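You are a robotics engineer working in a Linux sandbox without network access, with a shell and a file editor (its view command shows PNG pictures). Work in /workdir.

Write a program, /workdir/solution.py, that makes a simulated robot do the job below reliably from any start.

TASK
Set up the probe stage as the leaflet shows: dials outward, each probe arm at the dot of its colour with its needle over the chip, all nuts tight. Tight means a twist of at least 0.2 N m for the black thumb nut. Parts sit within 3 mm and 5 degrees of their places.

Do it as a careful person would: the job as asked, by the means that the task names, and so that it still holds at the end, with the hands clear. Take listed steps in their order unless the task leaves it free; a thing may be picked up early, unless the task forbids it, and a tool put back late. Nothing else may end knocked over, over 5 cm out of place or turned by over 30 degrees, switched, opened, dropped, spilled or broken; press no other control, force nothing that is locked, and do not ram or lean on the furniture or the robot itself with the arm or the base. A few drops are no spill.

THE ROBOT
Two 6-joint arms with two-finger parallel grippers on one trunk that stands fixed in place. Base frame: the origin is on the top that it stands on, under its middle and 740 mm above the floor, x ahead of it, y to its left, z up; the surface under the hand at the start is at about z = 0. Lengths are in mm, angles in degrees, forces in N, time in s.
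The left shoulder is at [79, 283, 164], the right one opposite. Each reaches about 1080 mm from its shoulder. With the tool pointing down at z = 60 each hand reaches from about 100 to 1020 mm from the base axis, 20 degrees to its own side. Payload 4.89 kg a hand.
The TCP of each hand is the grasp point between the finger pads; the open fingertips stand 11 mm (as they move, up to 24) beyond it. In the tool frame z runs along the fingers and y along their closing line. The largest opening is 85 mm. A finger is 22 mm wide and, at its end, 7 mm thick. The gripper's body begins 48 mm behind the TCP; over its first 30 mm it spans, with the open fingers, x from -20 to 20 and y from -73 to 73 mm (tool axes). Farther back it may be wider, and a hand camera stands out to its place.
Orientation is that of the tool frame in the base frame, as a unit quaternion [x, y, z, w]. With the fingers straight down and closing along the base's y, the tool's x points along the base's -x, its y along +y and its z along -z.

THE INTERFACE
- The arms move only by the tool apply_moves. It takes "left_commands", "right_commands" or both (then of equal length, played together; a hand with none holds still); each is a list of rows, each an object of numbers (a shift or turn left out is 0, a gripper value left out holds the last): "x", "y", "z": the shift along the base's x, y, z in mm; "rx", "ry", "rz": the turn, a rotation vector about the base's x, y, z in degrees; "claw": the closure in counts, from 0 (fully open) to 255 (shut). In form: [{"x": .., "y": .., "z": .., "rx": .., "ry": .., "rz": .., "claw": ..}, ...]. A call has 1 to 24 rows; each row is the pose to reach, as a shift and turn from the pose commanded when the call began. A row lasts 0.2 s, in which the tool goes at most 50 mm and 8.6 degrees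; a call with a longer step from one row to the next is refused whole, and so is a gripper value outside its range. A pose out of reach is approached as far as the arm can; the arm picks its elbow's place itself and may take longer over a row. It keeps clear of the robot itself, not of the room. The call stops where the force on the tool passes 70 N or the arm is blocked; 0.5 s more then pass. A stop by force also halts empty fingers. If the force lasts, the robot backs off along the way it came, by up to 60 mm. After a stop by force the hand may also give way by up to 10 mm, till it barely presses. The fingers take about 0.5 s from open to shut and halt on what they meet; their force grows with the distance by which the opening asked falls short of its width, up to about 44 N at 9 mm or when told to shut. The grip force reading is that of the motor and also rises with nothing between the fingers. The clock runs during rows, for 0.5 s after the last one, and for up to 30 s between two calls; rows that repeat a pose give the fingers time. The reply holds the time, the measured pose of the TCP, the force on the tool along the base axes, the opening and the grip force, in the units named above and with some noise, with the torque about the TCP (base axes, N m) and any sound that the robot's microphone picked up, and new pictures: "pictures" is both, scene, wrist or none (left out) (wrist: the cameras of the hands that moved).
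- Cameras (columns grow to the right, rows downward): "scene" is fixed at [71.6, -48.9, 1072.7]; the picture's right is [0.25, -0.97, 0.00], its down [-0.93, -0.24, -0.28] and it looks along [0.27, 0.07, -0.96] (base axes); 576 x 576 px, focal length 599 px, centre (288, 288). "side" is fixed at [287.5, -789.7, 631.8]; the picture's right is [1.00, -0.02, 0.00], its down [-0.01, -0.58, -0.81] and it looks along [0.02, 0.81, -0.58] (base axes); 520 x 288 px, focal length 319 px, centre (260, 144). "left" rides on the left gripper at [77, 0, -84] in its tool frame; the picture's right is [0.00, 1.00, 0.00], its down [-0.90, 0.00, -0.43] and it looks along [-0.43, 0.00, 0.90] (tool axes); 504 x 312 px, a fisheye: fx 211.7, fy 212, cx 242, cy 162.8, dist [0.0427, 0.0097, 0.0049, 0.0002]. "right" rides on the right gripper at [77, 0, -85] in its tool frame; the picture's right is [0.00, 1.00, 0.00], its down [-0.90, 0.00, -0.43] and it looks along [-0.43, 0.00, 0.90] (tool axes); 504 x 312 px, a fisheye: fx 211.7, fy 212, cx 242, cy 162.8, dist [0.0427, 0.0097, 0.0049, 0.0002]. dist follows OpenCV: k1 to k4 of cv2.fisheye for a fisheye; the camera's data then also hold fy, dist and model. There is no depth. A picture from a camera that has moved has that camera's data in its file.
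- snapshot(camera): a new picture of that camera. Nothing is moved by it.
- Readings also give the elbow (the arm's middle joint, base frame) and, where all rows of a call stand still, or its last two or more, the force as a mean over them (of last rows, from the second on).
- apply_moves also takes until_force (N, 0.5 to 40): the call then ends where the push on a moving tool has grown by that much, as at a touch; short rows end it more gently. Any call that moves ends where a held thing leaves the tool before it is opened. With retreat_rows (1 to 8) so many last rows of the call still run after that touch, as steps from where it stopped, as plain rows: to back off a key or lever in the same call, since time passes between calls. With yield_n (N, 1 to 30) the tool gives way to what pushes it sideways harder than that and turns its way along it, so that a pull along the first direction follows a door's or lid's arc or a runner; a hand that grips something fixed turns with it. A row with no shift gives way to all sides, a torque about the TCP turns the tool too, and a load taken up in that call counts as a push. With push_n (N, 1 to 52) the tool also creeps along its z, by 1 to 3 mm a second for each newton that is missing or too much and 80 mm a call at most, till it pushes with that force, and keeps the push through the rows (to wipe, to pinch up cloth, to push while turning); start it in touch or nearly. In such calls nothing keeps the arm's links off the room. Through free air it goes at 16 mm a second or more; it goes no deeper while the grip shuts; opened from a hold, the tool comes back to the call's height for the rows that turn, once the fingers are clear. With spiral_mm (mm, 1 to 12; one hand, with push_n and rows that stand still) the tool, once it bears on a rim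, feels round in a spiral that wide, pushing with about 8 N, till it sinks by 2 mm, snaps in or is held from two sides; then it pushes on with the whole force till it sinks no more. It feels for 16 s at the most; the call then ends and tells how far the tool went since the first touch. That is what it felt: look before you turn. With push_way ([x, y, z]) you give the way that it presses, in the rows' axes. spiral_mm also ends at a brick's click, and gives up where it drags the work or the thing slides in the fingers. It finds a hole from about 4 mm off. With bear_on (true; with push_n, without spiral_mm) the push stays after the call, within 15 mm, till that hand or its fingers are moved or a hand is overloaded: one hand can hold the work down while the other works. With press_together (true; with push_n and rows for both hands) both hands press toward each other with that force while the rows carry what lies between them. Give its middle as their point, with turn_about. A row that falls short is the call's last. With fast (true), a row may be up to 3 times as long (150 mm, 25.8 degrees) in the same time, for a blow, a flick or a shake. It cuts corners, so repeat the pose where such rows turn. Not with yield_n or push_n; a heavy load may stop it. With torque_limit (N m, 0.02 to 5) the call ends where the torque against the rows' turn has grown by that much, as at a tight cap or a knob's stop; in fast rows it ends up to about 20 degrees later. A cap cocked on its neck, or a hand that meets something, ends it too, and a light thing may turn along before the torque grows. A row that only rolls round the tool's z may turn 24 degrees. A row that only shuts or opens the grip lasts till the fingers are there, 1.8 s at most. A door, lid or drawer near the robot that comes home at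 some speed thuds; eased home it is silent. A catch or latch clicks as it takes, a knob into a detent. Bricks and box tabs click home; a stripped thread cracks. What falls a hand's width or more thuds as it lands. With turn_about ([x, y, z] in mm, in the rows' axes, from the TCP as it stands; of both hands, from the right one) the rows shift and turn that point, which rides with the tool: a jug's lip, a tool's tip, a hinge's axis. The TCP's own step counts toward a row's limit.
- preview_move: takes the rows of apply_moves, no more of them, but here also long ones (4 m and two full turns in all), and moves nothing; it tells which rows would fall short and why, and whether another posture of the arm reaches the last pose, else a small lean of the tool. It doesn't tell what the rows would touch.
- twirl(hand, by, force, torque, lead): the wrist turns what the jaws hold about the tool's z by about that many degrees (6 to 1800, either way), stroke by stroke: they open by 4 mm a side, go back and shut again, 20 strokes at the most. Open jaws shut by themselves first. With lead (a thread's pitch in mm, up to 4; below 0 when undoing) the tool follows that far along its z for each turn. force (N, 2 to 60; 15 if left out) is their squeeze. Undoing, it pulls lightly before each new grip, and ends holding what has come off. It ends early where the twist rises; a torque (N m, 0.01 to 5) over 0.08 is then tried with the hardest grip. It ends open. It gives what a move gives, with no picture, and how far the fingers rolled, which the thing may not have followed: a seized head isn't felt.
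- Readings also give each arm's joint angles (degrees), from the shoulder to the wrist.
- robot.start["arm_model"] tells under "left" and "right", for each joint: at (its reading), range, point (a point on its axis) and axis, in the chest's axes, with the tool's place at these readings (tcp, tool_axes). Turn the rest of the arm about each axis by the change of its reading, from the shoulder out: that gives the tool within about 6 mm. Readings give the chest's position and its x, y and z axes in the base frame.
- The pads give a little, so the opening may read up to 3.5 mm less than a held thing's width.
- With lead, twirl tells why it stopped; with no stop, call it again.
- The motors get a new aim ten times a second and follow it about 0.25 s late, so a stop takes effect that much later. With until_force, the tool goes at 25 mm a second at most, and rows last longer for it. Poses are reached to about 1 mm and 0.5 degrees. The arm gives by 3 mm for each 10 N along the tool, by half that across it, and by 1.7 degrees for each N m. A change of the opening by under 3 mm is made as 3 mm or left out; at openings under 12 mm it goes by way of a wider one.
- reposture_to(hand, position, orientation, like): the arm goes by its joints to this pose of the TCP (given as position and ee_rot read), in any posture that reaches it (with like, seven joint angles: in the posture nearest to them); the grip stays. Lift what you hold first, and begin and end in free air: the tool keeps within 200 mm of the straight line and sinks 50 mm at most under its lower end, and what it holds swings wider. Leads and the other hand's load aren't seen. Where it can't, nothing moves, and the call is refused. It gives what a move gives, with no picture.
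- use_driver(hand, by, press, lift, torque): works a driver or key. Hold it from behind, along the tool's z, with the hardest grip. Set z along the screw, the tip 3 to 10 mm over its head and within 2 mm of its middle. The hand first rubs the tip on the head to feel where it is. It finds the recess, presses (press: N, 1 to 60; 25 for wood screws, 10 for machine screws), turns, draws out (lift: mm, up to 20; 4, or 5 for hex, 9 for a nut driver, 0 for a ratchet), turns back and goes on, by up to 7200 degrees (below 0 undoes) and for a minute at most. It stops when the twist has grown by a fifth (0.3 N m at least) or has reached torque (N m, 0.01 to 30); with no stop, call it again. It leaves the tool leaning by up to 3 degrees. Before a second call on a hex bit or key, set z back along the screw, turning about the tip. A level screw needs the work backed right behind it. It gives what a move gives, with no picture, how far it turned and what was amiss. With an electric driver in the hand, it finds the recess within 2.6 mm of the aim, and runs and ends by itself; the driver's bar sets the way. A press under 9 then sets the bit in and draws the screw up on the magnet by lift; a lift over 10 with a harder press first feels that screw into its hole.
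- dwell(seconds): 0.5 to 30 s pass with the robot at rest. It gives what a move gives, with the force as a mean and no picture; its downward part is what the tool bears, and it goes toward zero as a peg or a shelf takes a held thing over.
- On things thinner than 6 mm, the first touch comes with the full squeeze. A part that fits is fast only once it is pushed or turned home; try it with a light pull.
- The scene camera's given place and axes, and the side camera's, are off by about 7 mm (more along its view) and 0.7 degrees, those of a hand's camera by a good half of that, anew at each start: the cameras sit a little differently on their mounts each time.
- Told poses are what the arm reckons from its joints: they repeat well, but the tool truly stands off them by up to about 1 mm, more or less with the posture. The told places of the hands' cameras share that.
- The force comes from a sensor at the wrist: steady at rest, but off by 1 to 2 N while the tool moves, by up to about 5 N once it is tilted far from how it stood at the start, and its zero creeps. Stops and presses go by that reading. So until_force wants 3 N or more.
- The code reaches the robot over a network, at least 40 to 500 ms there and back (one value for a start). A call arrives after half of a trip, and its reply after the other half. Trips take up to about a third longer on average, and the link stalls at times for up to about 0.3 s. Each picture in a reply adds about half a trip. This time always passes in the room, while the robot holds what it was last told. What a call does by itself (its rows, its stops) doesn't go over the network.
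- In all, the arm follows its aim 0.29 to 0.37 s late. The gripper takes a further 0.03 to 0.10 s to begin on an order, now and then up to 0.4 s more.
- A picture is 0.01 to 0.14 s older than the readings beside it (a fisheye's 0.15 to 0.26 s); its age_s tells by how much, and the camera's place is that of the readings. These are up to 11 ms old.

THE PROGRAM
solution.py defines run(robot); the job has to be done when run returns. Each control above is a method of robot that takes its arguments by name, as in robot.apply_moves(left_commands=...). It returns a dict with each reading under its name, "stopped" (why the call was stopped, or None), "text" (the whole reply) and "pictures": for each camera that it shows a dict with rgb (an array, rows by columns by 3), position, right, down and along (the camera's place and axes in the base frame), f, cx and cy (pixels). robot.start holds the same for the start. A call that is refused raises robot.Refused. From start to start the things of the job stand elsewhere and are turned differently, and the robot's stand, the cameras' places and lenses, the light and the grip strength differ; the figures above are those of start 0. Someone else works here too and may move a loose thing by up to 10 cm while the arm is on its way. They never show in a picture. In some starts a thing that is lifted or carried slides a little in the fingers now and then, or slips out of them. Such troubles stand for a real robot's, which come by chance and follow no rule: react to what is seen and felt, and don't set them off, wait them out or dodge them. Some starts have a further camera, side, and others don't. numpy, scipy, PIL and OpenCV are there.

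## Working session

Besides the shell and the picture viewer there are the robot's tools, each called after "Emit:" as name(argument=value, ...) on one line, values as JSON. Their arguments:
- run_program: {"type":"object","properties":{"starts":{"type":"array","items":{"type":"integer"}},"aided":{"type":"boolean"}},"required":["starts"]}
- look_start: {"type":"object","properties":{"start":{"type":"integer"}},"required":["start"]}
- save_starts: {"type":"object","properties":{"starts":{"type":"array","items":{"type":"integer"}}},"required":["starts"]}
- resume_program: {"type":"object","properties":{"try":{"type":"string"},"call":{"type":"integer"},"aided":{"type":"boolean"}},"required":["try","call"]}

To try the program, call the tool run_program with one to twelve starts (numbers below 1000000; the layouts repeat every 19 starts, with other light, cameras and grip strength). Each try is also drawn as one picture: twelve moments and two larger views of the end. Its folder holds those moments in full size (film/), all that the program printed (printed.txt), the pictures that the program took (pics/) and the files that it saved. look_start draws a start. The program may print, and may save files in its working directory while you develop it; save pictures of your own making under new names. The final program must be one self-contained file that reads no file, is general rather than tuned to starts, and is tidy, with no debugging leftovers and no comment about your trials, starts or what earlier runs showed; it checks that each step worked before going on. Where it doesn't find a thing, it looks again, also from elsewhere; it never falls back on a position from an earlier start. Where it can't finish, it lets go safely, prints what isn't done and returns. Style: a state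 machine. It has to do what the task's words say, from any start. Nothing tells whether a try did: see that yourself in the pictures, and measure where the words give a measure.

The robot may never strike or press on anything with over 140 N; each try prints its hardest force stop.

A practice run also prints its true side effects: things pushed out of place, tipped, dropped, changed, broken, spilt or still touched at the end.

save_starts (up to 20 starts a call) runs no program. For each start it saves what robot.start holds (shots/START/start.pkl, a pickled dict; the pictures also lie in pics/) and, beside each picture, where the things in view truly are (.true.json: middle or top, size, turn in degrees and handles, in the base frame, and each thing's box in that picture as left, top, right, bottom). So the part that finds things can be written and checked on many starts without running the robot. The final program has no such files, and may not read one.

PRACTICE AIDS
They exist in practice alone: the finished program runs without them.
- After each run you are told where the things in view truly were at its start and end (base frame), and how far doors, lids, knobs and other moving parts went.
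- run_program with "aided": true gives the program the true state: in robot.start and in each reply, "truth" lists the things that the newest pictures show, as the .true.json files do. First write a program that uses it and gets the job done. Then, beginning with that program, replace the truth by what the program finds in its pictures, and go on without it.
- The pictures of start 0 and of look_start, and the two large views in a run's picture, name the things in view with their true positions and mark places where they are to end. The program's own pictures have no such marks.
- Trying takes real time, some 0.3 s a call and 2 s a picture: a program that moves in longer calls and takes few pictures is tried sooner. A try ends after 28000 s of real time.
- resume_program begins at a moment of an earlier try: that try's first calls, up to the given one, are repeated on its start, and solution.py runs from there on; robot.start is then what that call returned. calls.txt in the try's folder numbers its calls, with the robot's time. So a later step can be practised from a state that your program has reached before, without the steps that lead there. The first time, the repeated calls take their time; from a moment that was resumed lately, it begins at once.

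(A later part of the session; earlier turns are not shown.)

```bash
cd /workdir; cat dev/src/00_head.py dev/src/10_geometry.py dev/src/40_picture.py dev/src/44_stage.py
```

```text
"""Sets up the probe stage: chuck, chip carrier, positioners, probe arms and thumb nuts."""

import collections
import enum
import functools
import heapq
import itertools
import math

import cv2
import numpy as np
from scipy import ndimage
from scipy.spatial.transform import Rotation

# --------------------------------------------------------------------------------------
# Geometry: poses are 4 x 4 matrices, lengths are in mm and angles in degrees
# --------------------------------------------------------------------------------------

X, Y, Z = np.eye(3)


def unit(v):
    v = np.asarray(v, float)
    return v / (np.linalg.norm(v, axis=-1, keepdims=True) + 1e-12)


def turn(axis, degrees):
    """Rotation matrix about an axis."""
    return cv2.Rodrigues(unit(axis) * math.radians(degrees))[0]


def turn_by(vector):
    """Rotation matrix of a rotation vector."""
    return cv2.Rodrigues(np.radians(np.asarray(vector, float)))[0]


def turn_vector(R):
    return Rotation.from_matrix(R).as_rotvec(degrees=True)


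def angle(a, b):
    return math.degrees(math.acos(np.clip(unit(a) @ unit(b), -1, 1)))


def wrap(degrees, period=360):
    return (degrees + period / 2) % period - period / 2


def heading(v):
    return math.degrees(math.atan2(v[1], v[0]))


def pose(position=(0, 0, 0), R=None):
    T = np.eye(4)
    T[:3, 3] = position
    if R is not None:
        T[:3, :3] = R
    return T


def inverse(T):
    return pose(-T[:3, :3].T @ T[:3, 3], T[:3, :3].T)


def apply(T, points):
    return np.asarray(points, float) @ T[:3, :3].T + T[:3, 3]


def shifted(T, shift):
    """The pose moved along the axes of the frame that it is given in."""
    return pose(T[:3, 3] + shift, T[:3, :3])


def nudged(T, step):
    """The pose moved by a shift and a rotation vector in its own axes."""
    return T @ pose(step[:3], turn_by(step[3:]))


def difference(A, B):
    """The shift and rotation vector, in the axes of A, that lead from A to B."""
    D = inverse(A) @ B
    return np.r_[D[:3, 3], turn_vector(D[:3, :3])]


def between(A, B, share):
    vector = turn_vector(B[:3, :3] @ A[:3, :3].T)
    return pose(A[:3, 3] + share * (B[:3, 3] - A[:3, 3]), turn_by(share * vector) @ A[:3, :3])


def frame_along(z, y_hint=Y):
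    """Axes with the given z, and with y as near to the hint as can be."""
    z = unit(z)
    x = np.cross(y_hint, z)
    x = unit(x if np.linalg.norm(x) > 1e-6 else np.cross(z, [0.6, 0.0, 0.8]))
    return np.column_stack([x, np.cross(z, x), z])


class Solids:
    """A set of boxes and cylinders; a cylinder stands along the z axis of its frame."""

    def __init__(self, frames=(), halves=(), rounds=()):
        self.frames = np.array(frames, float).reshape(-1, 4, 4)
        self.halves = np.array(halves, float).reshape(-1, 3)
        self.rounds = np.array(rounds, bool)

    def __add__(self, other):
        return Solids(np.concatenate([self.frames, other.frames]),
                      np.concatenate([self.halves, other.halves]),
                      np.concatenate([self.rounds, other.rounds]))

    def at(self, T):
        return Solids(T @ self.frames, self.halves, self.rounds)

    def grown(self, margin):
        return Solids(self.frames, self.halves + margin, self.rounds)

    def only(self, keep):
        return Solids(self.frames[keep], self.halves[keep], self.rounds[keep])

    def near(self, point, radius):
        return self.only(self.distances(np.array([point], float))[:, 0] < radius)

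    def clears(self, points, clearance):
        """Tells whether all points keep this distance from the solids."""
        centres = self.frames[:, :3, 3]
        spans = np.einsum("nij,nj->ni", np.abs(self.frames[:, :3, :3]), self.halves) + clearance
        close = np.all((points.min(axis=0) < centres + spans) & (points.max(axis=0) > centres - spans), axis=1)
        within = np.ones((close.sum(), len(points)), bool)
        for i in range(3):
            within &= np.abs(points[:, i] - centres[close, i, None]) < spans[close, i, None]
        close[close] = within.any(axis=1)
        return not close.any() or bool(self.only(close).distance(points[within.any(axis=0)]).min() > clearance)

    def local(self, points):
        return (points[None] - self.frames[:, None, :3, 3]) @ self.frames[:, :3, :3]

    def distances(self, points):
        local = self.local(points)
        q = np.abs(local) - self.halves[:, None]
        r = self.rounds
        q[r, :, 0] = np.hypot(local[r, :, 0], local[r, :, 1]) - self.halves[r, :1]
        q[r, :, 1] = -1e3
        return np.linalg.norm(np.maximum(q, 0), axis=2) + np.minimum(q.max(axis=2), 0)

    def distance(self, points):
        """Signed distance of each point from the nearest solid."""
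        points = np.asarray(points, float).reshape(-1, 3)
        return self.distances(points).min(axis=0, initial=1e3)

    def depths(self, eye, rays):
        """How far each ray runs from the eye before it meets a solid."""
        start, way = self.local(eye[None]), rays @ self.frames[:, :3, :3] + 1e-9
        near, far = (-self.halves[:, None] - start) / way, (self.halves[:, None] - start) / way
        enter, leave = np.minimum(near, far), np.maximum(near, far)
        r = self.rounds
        a = (way[r, :, :2] ** 2).sum(axis=2)
        b = (way[r, :, :2] * start[r, :, :2]).sum(axis=2)
        c = (start[r, :, :2] ** 2).sum(axis=2) - self.halves[r, :1] ** 2
        root = np.sqrt(np.maximum(b * b - a * c, 0))
        enter[r, :, :2], leave[r, :, :2] = ((-b - root) / a)[..., None], ((-b + root) / a)[..., None]
        enter = np.maximum(enter.max(axis=2), 0)
        return np.where(enter < leave.min(axis=2), enter, np.inf).min(axis=0, initial=np.inf)

    def hide(self, points, eye):
        """Tells for each point whether a solid stands between it and the eye."""
        return self.depths(eye, unit(points - eye)) < np.linalg.norm(points - eye, axis=1)

    def surface(self, spacing):
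        """Points all over the surfaces, edges included."""
        clouds = []
        for T, half, is_round in zip(self.frames, self.halves, self.rounds):
            ticks = [np.linspace(-1, 1, int(2 * h / spacing) + 2) for h in half]
            grid = np.stack(np.meshgrid(*ticks), axis=-1).reshape(-1, 3)
            grid = grid[np.abs(grid).max(axis=1) == 1]
            if is_round:
                grid[:, :2] = unit(grid[:, :2]) * np.abs(grid[:, :2]).max(axis=1, keepdims=True)
            clouds.append(apply(T, grid * half))
        return np.concatenate(clouds)

    def facets(self, area):
        """Points that each stand for so much of the surfaces, and their normals."""
        points, normals = [], []
        for T, half, is_round in zip(self.frames, self.halves, self.rounds):
            for axis, side in itertools.product(range(3), (1, -1)):
                size = 4 * half.prod() / half[axis] * (np.pi / 4 if is_round else 1)
                p = np.insert(2 * spread(int(size / area + 0.5), 2) - 1, axis, side, axis=1)
                n = np.tile(side * np.eye(3)[axis], (len(p), 1))
                if is_round:
                    p[:, :2] = unit(p[:, :2]) * np.abs(p[:, :2]).max(axis=1, keepdims=True)
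                    n = n if axis == 2 else p * [1, 1, 0]
                points.append(apply(T, p * half))
                normals.append(n @ T[:3, :3].T)
        return np.concatenate(points), np.concatenate(normals)


def spread(count, dimensions):
    """Evenly spread points in the unit cube."""
    return (0.5 + np.arange(count)[:, None] * [0.8191725, 0.6710436, 0.5497005][:dimensions]) % 1


def sphere_depths(spheres, eye, rays):
    """How far each ray runs from the eye before it meets one of the spheres (x, y, z, radius)."""
    centres = spheres[:, :3] - eye
    along = rays @ centres.T
    chord = along ** 2 - (centres ** 2).sum(axis=1) + spheres[:, 3] ** 2
    return np.where((chord > 0) & (along > 0), along - np.sqrt(np.abs(chord)), np.inf).min(axis=1)


def box(low, high):
    low, high = np.array(low, float), np.array(high, float)
    return Solids([pose((low + high) / 2)], [np.abs(high - low) / 2], [False])


def cylinder(a, b, radius):
    a, b = np.array(a, float), np.array(b, float)
    return Solids([pose((a + b) / 2, frame_along(b - a))],
                  [[radius, radius, np.linalg.norm(b - a) / 2]], [True])


def bar(a, b, width, thickness):
    """A box from a to b whose width lies along x."""
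    a, b = np.array(a, float), np.array(b, float)
    return Solids([pose((a + b) / 2, frame_along(b - a, X))],
                  [[thickness / 2, width / 2, np.linalg.norm(b - a) / 2]], [False])


# --------------------------------------------------------------------------------------
# Pictures, and fitting the edges of a model to them
# --------------------------------------------------------------------------------------

class Picture:
    """A hand camera's picture with its place, the hand's pose and the hand's own outline."""

    FIELD = 1.08

    def __init__(self, data, tool, opening, mount, spheres):
        u, _, vt = np.linalg.svd(np.column_stack([data["right"], data["down"], data["along"]]))
        self.told = pose(data["position"], u @ vt)
        self.eye = nudged(self.told, mount)
        self.tool, self.spheres = tool, spheres
        self.hand = (pads(opening) + linkage(opening)).at(tool)
        self.focal = np.array([data["f"], data["fy"]], float)
        self.centre = np.array([data["cx"], data["cy"]], float)
        self.distortion = np.array(data["dist"], float)
        self.image = cv2.GaussianBlur(np.asarray(data["rgb"], np.float32), (0, 0), 0.6)
        self.size = np.array(self.image.shape[1::-1])

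    def bend(self, theta):
        k, t = self.distortion, theta * theta
        return theta * (1 + t * (k[0] + t * (k[1] + t * (k[2] + t * k[3]))))

    def pixels(self, local):
        """Pixels of points that are given in the camera's frame."""
        r = np.hypot(local[..., 0], local[..., 1]) + 1e-9
        scale = self.bend(np.arctan2(r, local[..., 2])) / r
        return local[..., :2] * scale[..., None] * self.focal + self.centre

    def project(self, points):
        return self.pixels(apply(inverse(self.eye), points))

    def rays(self, pixels):
        flat = (np.asarray(pixels, float) - self.centre) / self.focal
        r = np.linalg.norm(flat, axis=-1, keepdims=True) + 1e-9
        table = np.linspace(0, 1.5, 300)
        theta = np.interp(r, self.bend(table), table)
        return np.concatenate([flat / r * np.sin(theta), np.cos(theta)], axis=-1) @ self.eye[:3, :3].T

    def on_level(self, pixels, height):
        """Where the rays of these pixels meet a level plane."""
        rays = self.rays(pixels)
        return self.eye[:3, 3] + rays * (height - self.eye[2, 3]) / np.minimum(rays[..., 2:], -0.05)

    def inside(self, pixels, margin=4):
        return (np.all((pixels > margin) & (pixels < self.size - 1 - margin), axis=-1)
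                & (np.linalg.norm((pixels - self.centre) / self.focal, axis=-1) < self.FIELD))

    def shows(self, points, solids=MAST, margin=12):
        """Tells for each point whether it is in the picture with none of the robot before it."""
        eye = self.eye[:3, 3]
        return (self.inside(self.project(points), margin) & ~(self.hand + solids).hide(points, eye)
                & (sphere_depths(self.spheres, eye, unit(points - eye)) > np.linalg.norm(points - eye, axis=1)))

    def sample(self, pixels, layer=None):
        layer = self.image if layer is None else layer
        flat = pixels.reshape(-1, 2).astype(np.float32)
        rows = np.concatenate([flat, np.zeros((1024 - len(flat) % 1024, 2), np.float32)]).reshape(-1, 1024, 2)
        values = cv2.remap(layer, rows, None, cv2.INTER_LINEAR, borderMode=cv2.BORDER_REPLICATE)
        return values.reshape(-1, *layer.shape[2:])[:len(flat)].reshape(pixels.shape[:-1] + layer.shape[2:])


class Edges:
    """What one picture shows of a model's edges: for each piece, the line that it was found on."""

    STEP = 0.5

    def __init__(self, picture, model, T, reach, others):
        eye = picture.eye[:3, 3]
        points, tangents, darker, telling = model.outline(apply(inverse(T), eye))
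        world = apply(T, points)
        pixels = picture.project(world)
        along = picture.project(world + tangents @ T[:3, :3].T) - pixels
        seen = picture.inside(pixels) & (np.linalg.norm(along, axis=1) > 0.4)
        seen[seen] = ~(picture.hand.grown(0.8) + others).hide(world[seen], eye)
        self.picture, self.points = picture, points[seen]
        pixels, along, darker = pixels[seen], along[seen], darker[seen]
        self.normals = unit(along[:, ::-1] * [1, -1])
        self.lines, self.weights, self.found = np.zeros((3, len(pixels)))
        self.lengths = self.own_lengths(pixels, along) * telling[seen, 0]
        if not len(pixels):
            return
        sign = np.sign(((picture.project(world[seen] + darker @ T[:3, :3].T) - pixels) * self.normals).sum(axis=1))
        sign[~darker.any(axis=1)] = 0
        offsets = np.arange(-reach - 1, reach + 1.01, self.STEP)
        grid = (pixels[:, None, None] + np.array([-0.67, 0, 0.67])[:, None, None] * along[:, None, None]
                + offsets[:, None] * self.normals[:, None, None])
        profile = picture.sample(grid).mean(axis=1)
        slope = profile[:, 2:] - profile[:, :-2]
        strength = np.sqrt((slope ** 2).mean(axis=2)) * (slope.sum(axis=2) * sign[:, None] <= 0)
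        middle = strength[:, 1:-1]
        peaks = middle * ((middle >= strength[:, :-2]) & (middle > strength[:, 2:]))
        best = (np.sqrt(peaks) * np.exp(-0.5 * (offsets[2:-2] / reach) ** 2)).argmax(axis=1)
        row = np.arange(len(best))
        low, top, high = strength[row, best], peaks[row, best], strength[row, best + 2]
        self.found = offsets[best + 2] + self.STEP * np.clip(
            0.5 * (low - high) / np.minimum(low - 2 * top + high, -1e-6), -0.5, 0.5)
        self.lines = (pixels * self.normals).sum(axis=1) + self.found
        faint = 2.5 + 0.025 * profile.mean(axis=(1, 2))
        self.weights = top ** 3 / (top ** 3 + faint ** 3)

    def own_lengths(self, pixels, along):
        """The pieces' lengths in pixels, shared out where several fall on the same line."""
        lengths = 2 * np.linalg.norm(along, axis=1)
        apart = pixels[None] - pixels[:, None]
        across, ahead = (np.abs(np.einsum("ijk,ik->ij", apart, way)) for way in (self.normals, unit(along)))
        overlap = np.clip(((lengths[None] + lengths[:, None]) / 2 - ahead) / lengths[:, None], 0, 1)
        overlap *= np.clip(2 - across, 0, 1) * (np.abs(self.normals @ self.normals.T) > 0.9)
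        return lengths / overlap.sum(axis=1)

    def misses(self, relative):
        """Distances in pixels from the found lines, for the model's pose in the camera's frame."""
        return (self.picture.pixels(apply(relative, self.points)) * self.normals).sum(axis=1) - self.lines


def fit_edges(pictures, model, poses, spreads, reaches, others=Solids()):
    """Finds the parameters that put the model's edges on those of the pictures.

    poses(x, picture) gives the camera's and the model's pose; x starts at zero and is drawn
    there as if it had the standard deviations in spreads. Returns x, the share of the visible
    edges that the pictures confirm, and their length in pixels.
    """
    x, scale = np.zeros(len(spreads)), np.asarray(spreads, float)

    def misses(at):
        pairs = (poses(at, e.picture) for e in edges)
        return np.concatenate([e.misses(inverse(eye) @ T) for e, (eye, T) in zip(edges, pairs)])

    for reach in reaches:
        edges = []
        for picture in pictures:
            picture.eye, T = poses(x, picture)
            edges.append(Edges(picture, model, T, reach, others))
        weights = np.concatenate([e.weights for e in edges])
        if len(weights) < 8:
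            return x, 0.0, 0.0
        miss = misses(x)
        slopes = np.column_stack([(misses(x + 0.01 * d) - miss) / 0.01 for d in np.eye(len(x))])
        step, noise = np.zeros(len(x)), max(0.35, reach / 4)
        for width in (2.0, 1.4, 1.0, 1.0):
            w = weights / (1 + ((miss + slopes @ step) / (width * noise * 1.5)) ** 2) ** 2 / (2 * noise) ** 2
            step = np.linalg.solve(slopes.T @ (slopes * w[:, None]) + np.diag(scale ** -2),
                                   -slopes.T @ (w * miss) - x / scale ** 2)
        x = x + step
    lengths = np.concatenate([e.lengths for e in edges])
    return x, float(np.average(weights * np.exp(-0.5 * (misses(x) / 0.6) ** 2), weights=lengths)), lengths.sum()


def fit_pose(pictures, model, T, spreads, reaches=(4, 3, 2, 1.5, 1.5), others=Solids()):
    """Refines a model's pose; the spreads are along and about its own axes."""
    x, support, _ = fit_edges(pictures, model, lambda x, p: (p.eye, nudged(T, x)), spreads, reaches, others)
    return nudged(T, x), support


# --------------------------------------------------------------------------------------
# Finding the stage, and the cameras' places on their mounts
# --------------------------------------------------------------------------------------

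def level_grid(x0, x1, y0, y1, z, spacing):
    xs, ys = np.meshgrid(np.arange(x0, x1, spacing), np.arange(y0, y1, spacing))
    return np.stack([xs, ys, np.full(xs.shape, z)], axis=-1)


def yellowness(rgb):
    return np.log((rgb[..., :2].min(axis=-1) + 8) / (rgb[..., 2] + 8))


def find_stage(picture):
    """Looks for a dark rectangle of the plate's size with a yellow label at its front."""
    spacing = 3.0
    grid = level_grid(90, 560, -450, 450, PLATE_TOP, spacing)
    shown = picture.shows(grid.reshape(-1, 3), margin=4).reshape(grid.shape[:2])
    rgb = picture.sample(picture.project(grid))
    brightness, grey = rgb.mean(axis=2), np.abs(np.log((rgb[..., 0] + 8) / (rgb[..., 1] + 8))) < 0.2
    best, best_support = None, 0.3
    for share in (0.7, 0.6, 0.5):
        dark = shown & grey & (brightness < share * np.percentile(brightness[shown], 80))
        dark = ndimage.binary_fill_holes(ndimage.binary_closing(dark, iterations=1))
        dark = cv2.morphologyEx(dark.astype(np.uint8), cv2.MORPH_OPEN, np.ones((13, 13)))
        for contour in cv2.findContours(dark, cv2.RETR_EXTERNAL, cv2.CHAIN_APPROX_SIMPLE)[0]:
            centre, size, yaw = cv2.minAreaRect(contour)
            if np.abs(np.sort(size) * spacing - [190, 260]).max() > 35:
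                continue
            yaw += 90 * (size[0] > size[1])
            guesses = [pose((*(grid[0, 0, :2] + np.multiply(centre, spacing)), 0), turn(Z, yaw + half))
                       for half in (0, 180)]
            label = level_grid(-92, -72, -20, 20, PLATE_TOP, 2.0)
            guess = max(guesses, key=lambda T: yellowness(picture.sample(picture.project(apply(T, label)))).mean())
            T, support = fit_pose([picture], STAGE, guess, (10, 10, 10, 1, 1, 5), (8, 6, 4, 3, 2, 1.5))
            if support > best_support:
                best, best_support = pose((*T[:2, 3], 0), turn(Z, heading(T[:, 0]))), support
    return best


def calibrate(pictures, stage, others):
    """The camera's offset on its mount and the stage's pose, from pictures of the stage."""
    def poses(x, picture):
        return nudged(picture.told, x[:6]), nudged(stage, [x[6], x[7], 0, 0, 0, x[8]])

    x, support, _ = fit_edges(pictures, STAGE, poses, (5, 5, 8, 1, 1, 1, 8, 8, 3),
                              (12, 9, 7, 5, 4, 3, 2, 1.5, 1.5), others)
    return x[:6], poses(x, pictures[0])[1], support


def dot_colours(pictures, stage):
    """The colour of the dot at each station."""
    hues = np.zeros((len(STATIONS), 3))
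    for (i, direction), picture in itertools.product(enumerate(STATIONS), pictures):
        dot = apply(stage @ pose(R=turn(Z, direction)), circle((DOT_RADIUS, 0, PLATE_TOP), 3, 8))
        rgb = np.log(picture.sample(picture.project(dot[picture.shows(dot, STAGE.core.at(stage))])) + 8)
        hues[i] += (rgb - rgb.mean(axis=1, keepdims=True)).sum(axis=0)
    ideal = unit([(2, -1, -1), (-1, 0, 1), (1, 1, -2), (-1, 1.5, -0.5)])
    return max(itertools.permutations(COLOUR_NAMES), key=lambda order: (unit(hues) * ideal[list(order)]).sum())
```

```bash
cd /workdir; cat dev/src/46_search.py; awk 'length>120{print FILENAME": "FNR": "length}' dev/src/*.py | wc -l; awk 'length>125{print FILENAME": "FNR": "length}' dev/src/*.py; python3 -m pyflakes solution.py 2>&1 | head
```

```text
# --------------------------------------------------------------------------------------
# Finding the parts: colour evidence leads to rough poses, and the edges make them exact
# --------------------------------------------------------------------------------------

def ramp(value, no, yes):
    return np.clip((value - no) / (yes - no), 0, 1)


class Ground:
    """The height of whatever the parts can lie on."""

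    CORNER, SPACING, SHAPE = np.array([-200.0, -800.0]), 2.0, (800, 480)

    def __init__(self, solids):
        self.heights = np.zeros(self.SHAPE, np.float32)
        outlines = []
        for T, half, is_round in zip(solids.frames, solids.halves, solids.rounds):
            section = circle(np.zeros(3), 1, 16) if is_round else np.array(rectangle(-1, 1, -1, 1, 0))
            outlines.append(apply(T, np.vstack([section + Z, section - Z]) * half))
        for corners in sorted(outlines, key=lambda c: c[:, 2].max()):
            cv2.fillConvexPoly(self.heights, cv2.convexHull(self.cells(corners).astype(np.int32)), corners[:, 2].max())

    def cells(self, points):
        return np.clip(np.rint((points[..., :2] - self.CORNER) / self.SPACING), 0, np.array(self.SHAPE[::-1]) - 1)

    def under(self, points):
        cells = self.cells(points).astype(int)
        return self.heights[cells[..., 1], cells[..., 0]]


class View:
    """A picture with, for each pixel, how well it fits each colour and how far the eye is free."""

    COARSE = 3

    def __init__(self, picture, bench):
        self.picture, self.eye = picture, picture.eye[:3, 3]
        width, height = picture.size
        pixels = level_grid(0, width, 0, height, 0, self.COARSE)[..., :2] + (self.COARSE - 1) / 2
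        rays = picture.rays(pixels).reshape(-1, 3)
        plate, board = (solids.depths(self.eye, rays) for solids in (PLATE.at(bench.stage), BOARD.at(bench.board)))
        robot = np.minimum((picture.hand.grown(1.5) + MAST).depths(self.eye, rays),
                           sphere_depths(picture.spheres, self.eye, rays))
        robot[~picture.inside(pixels, 1).ravel()] = 0
        self.free = np.minimum(robot, np.minimum(plate, board) + 8).reshape(pixels.shape[:2])
        on_plate, on_board = (cv2.resize(mask.reshape(pixels.shape[:2]).astype(np.uint8), (width, height),
                                         interpolation=cv2.INTER_NEAREST) > 0
                              for mask in (plate < robot, board < np.minimum(plate, robot)))
        self.layers = self.colour_layers(picture.image, on_plate, on_board)

    @staticmethod
    def colour_layers(image, on_plate, on_board):
        """Scores from -1 to 1; the board's pink serves as the white balance."""
        logs = np.log(cv2.GaussianBlur(image, (0, 0), 0.5) + 6)
        red, blue, light = logs[..., 0] - logs[..., 1], logs[..., 2] - logs[..., 1], image.max(axis=2)
        reference = on_board & (light > 90) & (light < 245)
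        if reference.sum() > 2000:
            red = red - np.clip(np.median(red[reference]) - 0.11, -0.08, 0.08)
            blue = blue - np.clip(np.median(blue[reference]) - 0.01, -0.08, 0.08)
        around = cv2.blur(cv2.morphologyEx(light, cv2.MORPH_CLOSE, np.ones((61, 61))), (15, 15))
        black = np.maximum(ramp(light / (around + 1), 0.7, 0.42), ramp(light, 65, 40))
        pale = ramp(red, 0.075, 0.025) * ramp(red, -0.3, -0.17) * ramp(np.abs(blue - 0.05), 0.3, 0.15)
        if on_plate.sum() > 500:
            plate = np.median(light[on_plate])
            black = np.where(on_plate, np.minimum(black, ramp(light / plate, 1.0, 0.6)), black)
            pale = np.where(on_plate, pale * ramp(light / plate, 1.0, 1.5), pale)
        layers = {RED: ramp(red, 0.35, 0.7) * ramp(blue, -0.7, -0.4),
                  BLUE: ramp(blue, 0.27, 0.5),
                  YELLOW: ramp(blue, -0.15, -0.45) * ramp(red, -0.35, -0.15) * ramp(red, 0.8, 0.5),
                  GREEN: ramp(red, -0.25, -0.5) * ramp(blue, -0.1, -0.3)}
        vivid = np.max(list(layers.values()), axis=0)
        layers[BLACK] = black * (1 - vivid * ramp(light, 35, 70))
        layers[PALE] = pale * (1 - ramp(light / (around + 1), 0.55, 0.35)) * ramp(light, 45, 75)
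        return np.stack([2 * layers[colour] - 1 for colour in sorted(layers)], axis=-1).astype(np.float16)

    def evidence(self, points, colours):
        """For each point its colour's score there, and whether it can be seen."""
        local = (points - self.eye.astype(np.float32)) @ self.picture.eye[:3, :3].astype(np.float32)
        pixels = np.clip(np.rint(self.picture.pixels(local)), 0, self.picture.size - 1).astype(int)
        column, row = pixels[..., 0], pixels[..., 1]
        seen = np.linalg.norm(local, axis=-1) < self.free[row // self.COARSE, column // self.COARSE]
        return self.layers[row, column, colours] * seen, seen

    def weight(self, point):
        return min(1.0, 170 / np.linalg.norm(self.eye - point)) ** 1.5


def best_views(views, point, count=4):
    """The nearest views that show a place, from directions that differ."""
    patch = np.vstack([circle(point, 12, 4), point])
    rest = [(v.weight(point) * v.evidence(patch, PALE)[1].mean() ** 2, v) for v in views]
    chosen = []
    while len(chosen) < count and rest:
        merit, view = max(rest, key=lambda item: item[0])
        if merit < 0.08:
            break
        chosen.append(view)
        rest = [(m * (0.5 if angle(v.eye - point, view.eye - point) < 20 else 1), v) for m, v in rest if v is not view]
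    return chosen


def likeness(kind, views, places, turns):
    """For many poses of a part's centre: the colour evidence, and its share of what could be seen."""
    points, normals, colours, weights = kind.skin
    evidence, seen = np.zeros((2, len(places)))
    for view in views:
        sight = (np.einsum("ni,nij->nj", view.eye - places, turns) @ kind.SIGHTS.T).argmax(axis=1)
        world = places[:, None].astype(np.float32) + points[sight] @ turns.transpose(0, 2, 1).astype(np.float32)
        score, visible = view.evidence(world, colours[sight])
        mirroring = (colours[sight] == PALE) & (np.einsum("nmj,nj->nm", normals[sight], turns[:, 2]) < 0.5)
        weight = view.weight(places[0]) * weights[sight]
        evidence += weight * (score * ~mirroring).mean(axis=1)
        seen += weight * (visible & ~mirroring).mean(axis=1)
    return evidence / sum(v.weight(places[0]) for v in views), evidence / (seen + 1e-3)


def resting_turn(up):
    """A rotation that puts this axis of a part upward."""
    return np.eye(3) if up[2] > 0.5 else turn(X, 180) if up[2] < -0.5 else turn(np.cross(up, Z), 90)


def rough_poses(kind, views, ground, point, radius):
    """Evolves poses on the ground round a place; returns the best of the kinds of pose that differ."""
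    random = np.random.default_rng(0)
    count = int(np.clip(radius ** 2 * 3, 1000, 4000))
    grid = spread(count, 3)
    places = point + np.insert(radius * (2 * grid[:, :2] - 1), 2, 0, axis=1)
    ways = np.array([resting_turn(up) for up in kind.ups])[np.maximum(np.arange(count) % (len(kind.ups) + 2) - 2, 0)]
    leans = random.normal(0, 22, (count, 3)) * [1, 1, 0] * (random.random((count, 1)) < 0.3)
    turns = Rotation.from_rotvec(leans, degrees=True) * Rotation.from_rotvec(2 * np.pi * grid[:, 2:] * Z)
    turns, lifts = turns.as_matrix() @ ways, np.zeros(count)
    for step in (1.0, 0.8, 0.6, 0.45, 0.3, 0.2, 0.15, 0.0):
        feet = (kind.feet - kind.centre) @ turns.transpose(0, 2, 1)
        places[:, 2] = (ground.under(places[:, None] + feet) - feet[..., 2]).max(axis=1) + lifts
        off_level = np.degrees(np.arccos(np.clip((turns[:, 2] @ kind.ups.T).max(axis=1), -1, 1)))
        scores = likeness(kind, views, places, turns)[0] - 0.001 * np.minimum(off_level, 25) - 0.004 * np.abs(lifts)
        axes = turns[:, :, 2:] if kind.is_round else turns
        leaders, left = [], scores.copy()
        while len(leaders) < (10 if step > 0.5 else 6) and left.max() > -9:
            leaders.append(left.argmax())
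            alike = np.einsum("nij,ij->nj", axes, axes[leaders[-1]]).min(axis=1) > 0.8
            left[alike & (np.linalg.norm(places - places[leaders[-1]], axis=1) < 14)] = -9
        if step == 0:
            return [(scores[i], pose(places[i] - turns[i] @ kind.centre, turns[i])) for i in leaders]
        parents = np.tile(leaders, 45)
        size = step * random.random((len(parents), 1)) * (np.arange(len(parents)) >= len(leaders))[:, None]
        tilting, lifting = random.random((2, len(parents), 1)) < [[[0.5]], [[0.15]]]
        spins = random.normal(0, 1, (len(parents), 3)) * size * (22 * Z + (28 if kind.is_round else 14) * tilting * (X + Y))
        places = places[parents] + random.normal(0, 7, (len(parents), 3)) * size
        turns = Rotation.from_rotvec(spins, degrees=True).as_matrix() @ turns[parents]
        lifts = np.clip(lifts[parents] + (random.normal(0, 12, size.shape) * size * lifting)[:, 0], -8, 35)


def needle_evidence(picture, ends):
    """The length in pixels of the thin line that a picture shows between these ends."""
    a, b = picture.project(ends)
    length = np.linalg.norm(b - a)
    if length < 6 or not picture.shows(ends, margin=6).all():
        return 0.0
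    across = unit(b - a)[::-1] * [1, -1]
    shares, offsets, slants = np.meshgrid(np.linspace(0.25, 0.95, 12), np.arange(-1, 1.1, 0.5), np.arange(-1.5, 1.6, 0.75))
    points = a + shares[..., None] * (b - a) + (offsets + slants * shares)[..., None] * across
    middle = picture.sample(points)
    left, right = (picture.sample(points + side * across) - middle for side in (2, -2))
    ridge = np.linalg.norm(np.median(np.clip(left, np.minimum(right, 0), np.maximum(right, 0)), axis=1), axis=-1)
    return length * float(ramp(ridge.max(), 1.5, 6))


def insert_evidence(picture, T):
    """From -1 to 1: whether a nut's brass insert shows where it would at this pose."""
    insert, rim = (apply(T, circle(14 * Z, radius, 12)) for radius in (3.9, 9.5))
    if unit(picture.eye[:3, 3] - insert[0]) @ T[:3, 2] < 0.35 or not picture.shows(insert, margin=4).all():
        return 0.0
    inner, outer = (yellowness(picture.sample(picture.project(points))).mean() for points in (insert, rim))
    return 2 * float(ramp(inner - outer, 0.06, 0.24)) - 1


class Sighting:
    """A part's pose, how well the views confirm it, and its lead over other readings of them."""

    def __init__(self, kind, T, support=1.0, share=1.0, merit=0.0):
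        self.kind, self.pose, self.support, self.share, self.merit = kind, T, support, share, merit
        self.lead = np.inf

    @property
    def is_plausible(self):
        """Good enough where the part is expected."""
        return self.support > 0.33 and self.support + 0.5 * max(self.share, 0.1) > 0.6

    @property
    def is_convincing(self):
        """Good enough anywhere; a black nut on the dark plate shows only faintly."""
        if self.kind is NUT and self.centre[2] > PLATE_TOP:
            return self.is_plausible and self.share > 0.15
        return self.support > (0.4 if self.share > 0.15 else 0.75) and self.support + 0.5 * self.share > 0.66

    @property
    def centre(self):
        return apply(self.pose, self.kind.centre)

    @property
    def solids(self):
        return self.kind.solids.at(self.pose)

    def overlaps(self, other):
        points = apply(self.pose, np.vstack([self.kind.cloud, self.kind.centre]))
        return bool(other.solids.distance(points).min() < -3.5)

    def resembles(self, other):
        axes = [2] if self.kind.is_round else [0, 2]
        return (np.linalg.norm(self.centre - other.centre) < 8
                and all(angle(self.pose[:3, i], other.pose[:3, i]) < 30 for i in axes))


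class Search:
    """The search for one part in a few views."""

    LOOSE, SNUG = (3, 3, 3, 8, 8, 10), (1.5, 1.5, 1.5, 5, 5, 5)

    def __init__(self, kind, views, bench, without=None):
        self.kind, self.views = kind, views
        self.ground, self.others = bench.ground(without), bench.screens(without)
        self.studs = apply(bench.stage, STUD_AXES)

    def gap(self, T):
        """How far the part would float above the ground."""
        feet = apply(T, self.kind.feet)
        return float((feet[:, 2] - self.ground.under(feet)).min())

    def is_pierced(self, T):
        """Tells whether a stud would run through the part where it has no bore."""
        studs = apply(inverse(T), self.studs)
        return bool(np.any((self.kind.solids.distance(studs) < -0.5) & (np.hypot(*studs[:, :2].T) > 3.5)))

    def sharpen(self, T, spreads, reaches=(4, 3, 2, 1.5, 1.5), axes=None):
        """Fits the edges; the spreads are along and about the given or the base axes, at the part's centre."""
        kind, pictures = self.kind, [view.picture for view in self.views]
        middle = pose(apply(T, kind.centre), axes)
        relative = inverse(middle) @ T
        x, support, length = fit_edges(pictures, kind, lambda x, p: (p.eye, nudged(middle, x) @ relative),
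                                       spreads, reaches, self.others.near(middle[:3, 3], 120))
        T = nudged(middle, x) @ relative
        centre = apply(T, kind.centre)
        evidence, share = (float(v[0]) for v in likeness(kind, self.views, centre[None], T[None, :3, :3]))
        scale = sum(p.focal[0] / np.linalg.norm(p.eye[:3, 3] - centre) for p in pictures)
        merit = (support - 0.35) * length + 60 * scale * evidence + 10 * (T[2, 2] > 0.8)
        merit -= 3 * np.clip(abs(self.gap(T)) - 3, 0, 6) + 150 * self.is_pierced(T)
        if kind.needle is not None:
            merit += 2 * sum(needle_evidence(p, apply(T, kind.needle)) for p in pictures)
        if kind is NUT:
            merit += 25 * sum(insert_evidence(p, T) for p in pictures)
        return Sighting(kind, T, support, share, merit)

    def level_off(self, sighting):
        """Lays a part flat on the ground where that fits the pictures about as well."""
        kind, T = self.kind, sighting.pose
        ups = kind.ups @ T[:3, :3].T
        if kind.is_round:
            ups[-1] = unit(Z - T[2, 2] * T[:3, 2])
        up = ups[ups[:, 2].argmax()]
        if angle(up, Z) > (9 if kind.is_round else 5):
            return sighting
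        R = turn(np.cross(up, Z), angle(up, Z)) @ T[:3, :3]
        T = pose(sighting.centre - R @ kind.centre, R)
        flat = self.sharpen(T, (2, 2, 2, 0.1, 0.1, 4), (2, 1.5, 1.5))
        return flat if flat.support > sighting.support - 0.03 else sighting

    def shaken(self, sighting):
        """The best of the fits that start a little off a sighting."""
        for axis, side in itertools.product(range(4), (1, -1)):
            middle = pose(sighting.centre)
            step = np.zeros(6)
            if axis < 2:
                step[3:] = 10 * side * sighting.pose[:3, np.argsort(np.abs(sighting.pose[2, :3]))[axis]]
            else:
                step[:3] = 4.5 * side * (unit(self.views[0].eye - sighting.centre), Z)[axis - 2]
            trial = self.sharpen(nudged(middle, step) @ inverse(middle) @ sighting.pose, self.LOOSE, (3, 2.5, 2, 1.5))
            sighting = max(sighting, trial, key=lambda s: s.merit)
        return sighting

    def among_twins(self, sightings):
        """The best of the sightings and of its twins, with its lead over those that differ from it."""
        best = self.shaken(max(sightings, key=lambda s: s.merit))
        sightings = sightings + [best]
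        sightings += [self.sharpen(best.pose @ twin, self.SNUG, (3, 2, 1.5, 1.5)) for twin in self.kind.twins]
        first, best = best, max(sightings, key=lambda s: s.merit)
        if best is not first:
            best = self.shaken(best)
        lead = best.merit - max((s.merit for s in sightings if not s.resembles(best)), default=0.0)
        best = self.level_off(best)
        best.lead = lead
        if self.kind is CARRIER:
            best.pose = max((best.pose @ pose(R=turn(Z, quarter)) for quarter in range(0, 360, 90)), key=self.chip_pattern)
        return best

    def chip_pattern(self, T):
        """How much redder the chip is on its yellow squares than on its blue ones."""
        cells = apply(T, CHIP_SQUARES)
        return sum(v.weight(cells[0]) * v.picture.shows(cells).all()
                   * (v.picture.sample(v.picture.project(cells))[:, 0] @ [1, 1, 1, -1, -1, -1]) for v in self.views)

    def around(self, point, radius, hints=()):
        """The best sighting round a place, or None; the hints are poses worth trying."""
        if not self.views:
            return None
        guesses = rough_poses(self.kind, self.views, self.ground, point, radius)
        poses = [T for score, T in guesses[:4] if score > max(0.03, 0.6 * guesses[0][0])] + list(hints)
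        sightings = [self.sharpen(T, self.LOOSE) for T in poses]
        if not any(s.support > (0.27 if s.share > 0 else 0.55) for s in sightings):
            return None
        best = self.among_twins(sightings)
        return best if best.is_plausible else None


def top_view(views, grid, colours):
    """For a grid of points: how far the views agree on one of these colours there."""
    total, weights = np.zeros((2, *grid.shape[:-1]))
    for view in views:
        rays = view.eye - grid
        distance = np.linalg.norm(rays, axis=-1)
        weight = (rays[..., 2] / distance * np.minimum(1, 200 / distance)) ** 2
        scores, seen = zip(*(view.evidence(grid.astype(np.float32), colour) for colour in colours))
        total += weight * (np.max(scores, axis=0) + seen[0])
        weights += 2 * weight * seen[0]
    return total / (weights + 0.02)


def likely_places(kind, views, ground, area):
    """The places where a patch of this part's colours and size stands out, the plainest first."""
    spacing = 3.0
    colours, height, size = kind.patch
    grid = level_grid(*area, 0, spacing)
    grid[..., 2] = ground.under(grid) + height
    agreement = top_view(views, grid, colours)
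    inner, outer = (cv2.GaussianBlur(agreement, (0, 0), share * size / spacing) for share in (0.5, 1.6))
    contrast = inner - outer
    peaks = (contrast == ndimage.maximum_filter(contrast, 11)) & (contrast > 0.1)
    return grid[peaks][np.argsort(-contrast[peaks])]
23
dev/src/50_motion.py: 169: 132
dev/src/55_planning.py: 72: 127
dev/src/55_planning.py: 184: 129
dev/src/60_job.py: 199: 128
dev/src/60_job.py: 226: 126
dev/src/60_job.py: 237: 132
dev/src/60_job.py: 238: 131
python3.13: No module named pyflakes
```

```bash
cd /workdir && cat dev/build.sh && wc -l dev/src/*.py solution.py && awk 'length>120 {print FILENAME":"FNR": "length}' dev/src/*.py
```

```text
#!/bin/sh
# usage: build.sh [harness [extra]]
cd /workdir; cat dev/src/*.py > solution.py
for f in "$@"; do cat dev/$f.py >> solution.py; done
python3 -c "exec(open('solution.py').read())" && wc -l solution.py
    14 dev/src/00_head.py
   212 dev/src/10_geometry.py
   116 dev/src/20_body.py
   106 dev/src/30_model.py
   135 dev/src/35_kit.py
   156 dev/src/40_picture.py
    61 dev/src/44_stage.py
   338 dev/src/46_search.py
   102 dev/src/48_bench.py
   359 dev/src/50_motion.py
   258 dev/src/55_planning.py
   599 dev/src/60_job.py
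  2456 solution.py
  4912 total
dev/src/35_kit.py:92: 121
dev/src/46_search.py:148: 124
dev/src/46_search.py:161: 123
dev/src/46_search.py:293: 123
dev/src/48_bench.py:61: 122
dev/src/50_motion.py:142: 123
dev/src/50_motion.py:169: 132
dev/src/55_planning.py:21: 124
dev/src/55_planning.py:72: 127
dev/src/55_planning.py:174: 122
dev/src/55_planning.py:184: 129
dev/src/55_planning.py:223: 121
dev/src/60_job.py:28: 121
dev/src/60_job.py:199: 128
dev/src/60_job.py:202: 124
dev/src/60_job.py:226: 126
dev/src/60_job.py:237: 132
dev/src/60_job.py:238: 131
dev/src/60_job.py:271: 122
dev/src/60_job.py:312: 124
dev/src/60_job.py:449: 124
dev/src/60_job.py:511: 122
dev/src/60_job.py:594: 122
```

```bash
cd /workdir && awk 'length>120 {print FILENAME":"FNR": "$0}' dev/src/*.py; cat dev/harness.py; cat dev/stop_early.py
```

```text
dev/src/35_kit.py:92:         edges += [loop(rectangle(-22, 22, 7.8 * side, 14 * side, 34)), line((22 * side, -6.5, 30), (22 * side, 6.5, 30))]
dev/src/46_search.py:148:         spins = random.normal(0, 1, (len(parents), 3)) * size * (22 * Z + (28 if kind.is_round else 14) * tilting * (X + Y))
dev/src/46_search.py:161:     shares, offsets, slants = np.meshgrid(np.linspace(0.25, 0.95, 12), np.arange(-1, 1.1, 0.5), np.arange(-1.5, 1.6, 0.75))
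dev/src/46_search.py:293:             best.pose = max((best.pose @ pose(R=turn(Z, quarter)) for quarter in range(0, 360, 90)), key=self.chip_pattern)
dev/src/48_bench.py:61:         self.loose, self.fitted = ([other for other in parts if other is not part] for parts in (self.loose, self.fitted))
dev/src/50_motion.py:142:                 way.append(backed(pose(base + place, turn_by(lean) @ turn(Z, yaw_a + share * spin) @ FINGERS_DOWN), -back))
dev/src/50_motion.py:169:                     self.is_free(way, T, other, gap, BODY_POINTS, self.cell.furniture, 2) for way, T in ((rise, start), (sink, B))):
dev/src/55_planning.py:21:     for pitch, offset in itertools.product(range(0, 360, 15), (0, -4, 4, -8.5, 8.5) if is_round else (0, -11, 11, -19, 19)):
dev/src/55_planning.py:72:             if all(self.obstacles.clears(apply(at, pad_points), self.clearance) and with_part.clears(apply(at, body_points), 4)
dev/src/55_planning.py:174:             cramped, rest = 0, (round(abs(up[0]) + abs(up[1]) if self.kind.is_round else up[0] + 2 * up[1]), up[2], moves)
dev/src/55_planning.py:184:                     self.finishes[key] = moves == 1 or self.plan(target, moves - 1, 80 if self.kind.is_round else 20) is not None
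dev/src/55_planning.py:223:         """Tool poses that take the shut fingertips from behind the part along a shift, just over the ground; or None."""
dev/src/60_job.py:28:         return aside < 2.4 and lowest < above < highest and tilt < (10 if self.kind.is_round else 6) and abs(twist) < 4.5
dev/src/60_job.py:199:             for aside, yaw, height in ((0, -100, 135), (0, 0, 135), (0, 100, 135), (110, 60, 230), (0, 50, 170), (0, -50, 170)):
dev/src/60_job.py:202:                         arm.travel(tool_pose(middle + [0, side * aside, height], facing + side * yaw), opening=FULL_OPENING)
dev/src/60_job.py:226:                 showing = [view for view in views if view.picture.shows(spot[None], MAST + STAGE.core.at(self.bench.stage))[0]
dev/src/60_job.py:237:         xs, ys = ((450, 320, 180, 40), (90, 230, 380)) if not self.surveys else ((500, 380, 260, 130, 0, -100), (50, 190, 330, 480))
dev/src/60_job.py:238:         spots = [np.array([x, y0 + way * y, 15.0]) for way in (side, -side) for row, y in enumerate(ys) for x in xs[::(-1) ** row]]
dev/src/60_job.py:271:         return (np.linalg.norm(part.centre - self.cell.active.pose[:3, 3]) + 300 * (part.pose[2, 2] < 0.9) + 500 * covered
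dev/src/60_job.py:312:         self.bench.loose = [other for other in self.bench.loose if not (other.kind is found.kind and other.overlaps(found))]
dev/src/60_job.py:449:         others = self.bench.fitted_solids() + (self.hold.kind.solids.at(self.hold.pose).grown(1) if self.hold else Solids())
dev/src/60_job.py:511:             options.append((arm.cramp(sweep, margin=-180) + 10 * (arm is not self.cell.active) + arm.cramp(sweep[2:3], 20)
dev/src/60_job.py:594:         undone = [seat.name for step in self.steps for seat in step if not seat.is_done] if self.steps else ["everything"]

# ---- development harness ----
import pickle, time, traceback, zlib
np.set_printoptions(precision=1, suppress=True, linewidth=200)
_LOG = open('log.txt', 'w'); _SHOTS = []; _J = [None]; _T0 = time.time(); _STATE = ['']; _N = [0]
def log(*a):
    c = _J[0].cell.readings['clock'] if _J[0] else 0
    _print('%6.1f' % c, *a, file=_LOG, flush=True)
_print = print
def fmt(T): return '%s yaw %.1f tilt %.1f' % (T[:3, 3], heading(T[:, 0]), angle(T[:3, 2], Z))
_call = Cell.call
def call(self, name, **kw):
    stopped = _call(self, name, **kw); r = self.readings
    h = kw.get('hand') or ('left' if 'left_commands' in kw else 'right')
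    opts = {k: v for k, v in kw.items() if 'commands' not in k and k != 'hand'}
    rows = kw.get(h + '_commands', [])
    extra = [t[:200] for t in r['text'].split('\n') if not t.startswith(('left_', 'right_', 'chest', 'clock', 'stopped', 'truth')) and 'joints allow' not in t and not t.startswith(('head pan', 'stops so far')) and t]
    if opts or stopped or extra or len(rows) == 1 or VERBOSE:
        log('    ', name[:5], h[0], len(rows), opts, np.array(r[h + '_position']), 'F', np.array(r[h + '_force']), 'o', r[h + '_opening'], (stopped or '')[:200], extra or '')
    return stopped
VERBOSE = False
Cell.call = call
def picture(self):
    o = self.cell.robot.snapshot(camera=self.hand); data = o['pictures'][self.hand]; sp = self.blinds(self.posture(self.pose)); j = _J[0]
    d = dict(data); d['rgb'] = cv2.imencode('.png', np.asarray(data['rgb'], np.uint8))[1]
    _SHOTS.append(dict(tag=_STATE[0], hand=self.hand, data=d, tool=self.pose, opening=self.opening, spheres=sp, truth=o.get('truth'), mount=self.mount,
                       clock=self.cell.readings['clock'], stage=j.bench.stage, board=j.bench.board, loose=[(p.kind.name, p.pose) for p in j.bench.loose],
                       fitted=[(p.kind.name, p.pose) for p in j.bench.fitted], part=j.part and (j.part.kind.name, j.part.pose),
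                       hold=j.hold and (j.hold.kind.name, j.hold.grip.pose, j.hold.planned.pose, j.hold.grip.width), seat=j.seat and (j.seat.kind.name, j.seat.pose)))
    p = Picture(data, self.pose, self.opening, self.mount, sp); p.index = len(_SHOTS) - 1
    return p
Arm.picture = picture
_MID = {CHUCK: (0, 0, 8), CARRIER: (0, 0, 7.5), POSITIONER: (6.5, 0, 17), NUT: (0, 0, 7), **{k: (-27, 0, 4.5) for k in PROBE_ARMS.values()}}
def truth_of(kind, T):
    tr = [t for t in (_SHOTS[-1]['truth'] or []) if kind.name in t['name']]
    if not tr: return ''
    m = apply(T, _MID[kind]); t = min(tr, key=lambda t: np.linalg.norm(m - t['centre']))
    return '| err %s yaw %.0f/%.0f tilt %.0f/%.0f' % (m - t['centre'], heading(T[:, 0]), t['yaw'], angle(T[:3, 2], Z), t['tilt'])
_advance = Job.advance
def advance(self, state):
    _J[0] = self; _STATE[0] = state.name; t = time.process_time()
    log(state.name, self.seat.name if self.seat else self.part.kind.name if self.part else '', '#%d' % len(_SHOTS)) if state is not State.CHOOSE else None
    nxt = _advance(self, state)
    if state in (State.SURVEY, State.SEARCH):
        log('   missing', {k.name: self.bench.missing(k) for k in Bench.STOCK if self.bench.missing(k)})
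        if state is State.SURVEY: log('   ', ' '.join('%s(%.0f,%.0f,t%.0f)' % (p.kind.name[:3], *p.centre[:2], angle(p.pose[:3, 2], Z)) for p in self.bench.loose))
    if time.process_time() - t > 8: log('   cpu %.0f' % (time.process_time() - t))
    if nxt is State.RECOVER: _N[0] += 1
    if STOP(self, state): return State.FINISH
    return nxt
def STOP(job, state): return False
Job.advance = advance
def print(*a): _print(*a); log('!!', *a)
_look = Job.look_closely
def look_closely(self, part, views):
    f = _look(self, part, views)
    log('   seen in', [v.picture.index for v in views], *(('%s sup %.2f share %.2f lead %.0f' % (fmt(f.pose), f.support, f.share, f.lead), truth_of(f.kind, f.pose)) if f else ('nothing',)))
    return f
Job.look_closely = look_closely
_plan = Job.make_plan
def make_plan(self):
    r = _plan(self)
    if r:
        moves, arm, g, sl = r; T = self.part.pose @ g.pose
        log('   plan', moves, arm.hand, 'lean %.0f/%.0f yaw %.0f tip %s cost %.0f slack %.0f' % (angle(T[:3, 2], -Z), angle(g.pose[:3, 2], -Z), lean_and_yaw(T)[1], apply(g.pose, (0, 0, fingertip(g.width))), g.cost, sl))
    return r
Job.make_plan = make_plan
_sharpen = Search.sharpen
def sharpen(self, T, *a, **k):
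    s = _sharpen(self, T, *a, **k); _LAST.append(s); del _LAST[:-40]
    if _STATE[0] in ('GRASP', 'TIGHTEN'): log('   hover #%d shift %s yaw %.1f sup %.2f share %.2f' % (len(_SHOTS) - 1, s.centre - apply(T, self.kind.centre), wrap(heading(s.pose[:, 0]) - heading(T[:, 0])), s.support, s.share), truth_of(self.kind, s.pose))
    return s
_LAST = []
Search.sharpen = sharpen
_measure = Hold.measure
def measure(self, bench):
    del _LAST[:]
    v = _measure(self, bench); tool = self.arm.pose
    s = min(_LAST, key=lambda s: np.abs(s.pose - self.pose).max())
    a, b = inverse(self.planned.pose), inverse(self.grip.pose)
    log('   in hand #%d fit %d shift %s turn %s sup %.2f' % (len(_SHOTS) - 1, _LAST.index(s), apply(b, self.kind.centre) - apply(a, self.kind.centre), turn_vector(b[:3, :3] @ a[:3, :3].T), s.support), truth_of(self.kind, self.pose))
    return v
Hold.measure = measure
_fit_pose = fit_pose
def fit_pose(pictures, model, T, *a):
    r = _fit_pose(pictures, model, T, *a)
    if _STATE[0] != 'LOCATE': log('   stage', r[0][:3, 3], 'd', difference(T, r[0])[[0, 1, 5]], 'sup %.2f' % r[1])
    return r
_calibrate = calibrate
def calibrate(*a):
    r = _calibrate(*a); log('   mount', r[0], 'stage', fmt(r[1]), 'sup %.2f' % r[2]); return r
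_lower = Hold.lower
def lower(self, T, *a):
    _lower(self, T, *a); log('   lowered: off', (self.pose - T)[:3, 3], 'yaw %.1f' % wrap(heading(self.pose[:, 0]) - heading(T[:, 0])), 'target', T[:3, 3])
Hold.lower = lower
_misfit = Seat.misfit
def misfit(self, *a):
    r = _misfit(self, *a)
    if _STATE[0] != 'INSPECT': log('   misfit', np.array(r))
    return r
Seat.misfit = misfit
_allows = Arm.allows
def allows(self, way, then=()):
    r = _allows(self, way, then)
    if not r:
        picked = [way[i] for i in sorted(set(np.linspace(len(way) - 1, 0, 24 - len(then)).round().astype(int)))]
        try: t = self.cell.robot.preview_move(**self.rows([*picked, *then]))["text"]
        except Exception as e: t = str(e)
        log('   preview refused', self.hand, self.pose[:3, 3], way[-1][:3, 3], 'other', self.other.pose[:3, 3], t[:300].replace('\n', ' '))
    return r
Arm.allows = allows
_run = run
def run(robot):
    try: _run(robot)
    except Exception: log(traceback.format_exc()); _print(traceback.format_exc()[-600:])
    pickle.dump(_SHOTS, open('shots.pkl', 'wb')); _print('sim %.0f s, real %.0f s, %d pictures' % (_J[0].cell.readings['clock'], time.time() - _T0, len(_SHOTS)))
def STOP(job, state): return (job.cell.readings['clock'] > 3200 or _N[0] >= 10) and state in (State.CHOOSE, State.RECOVER)
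```

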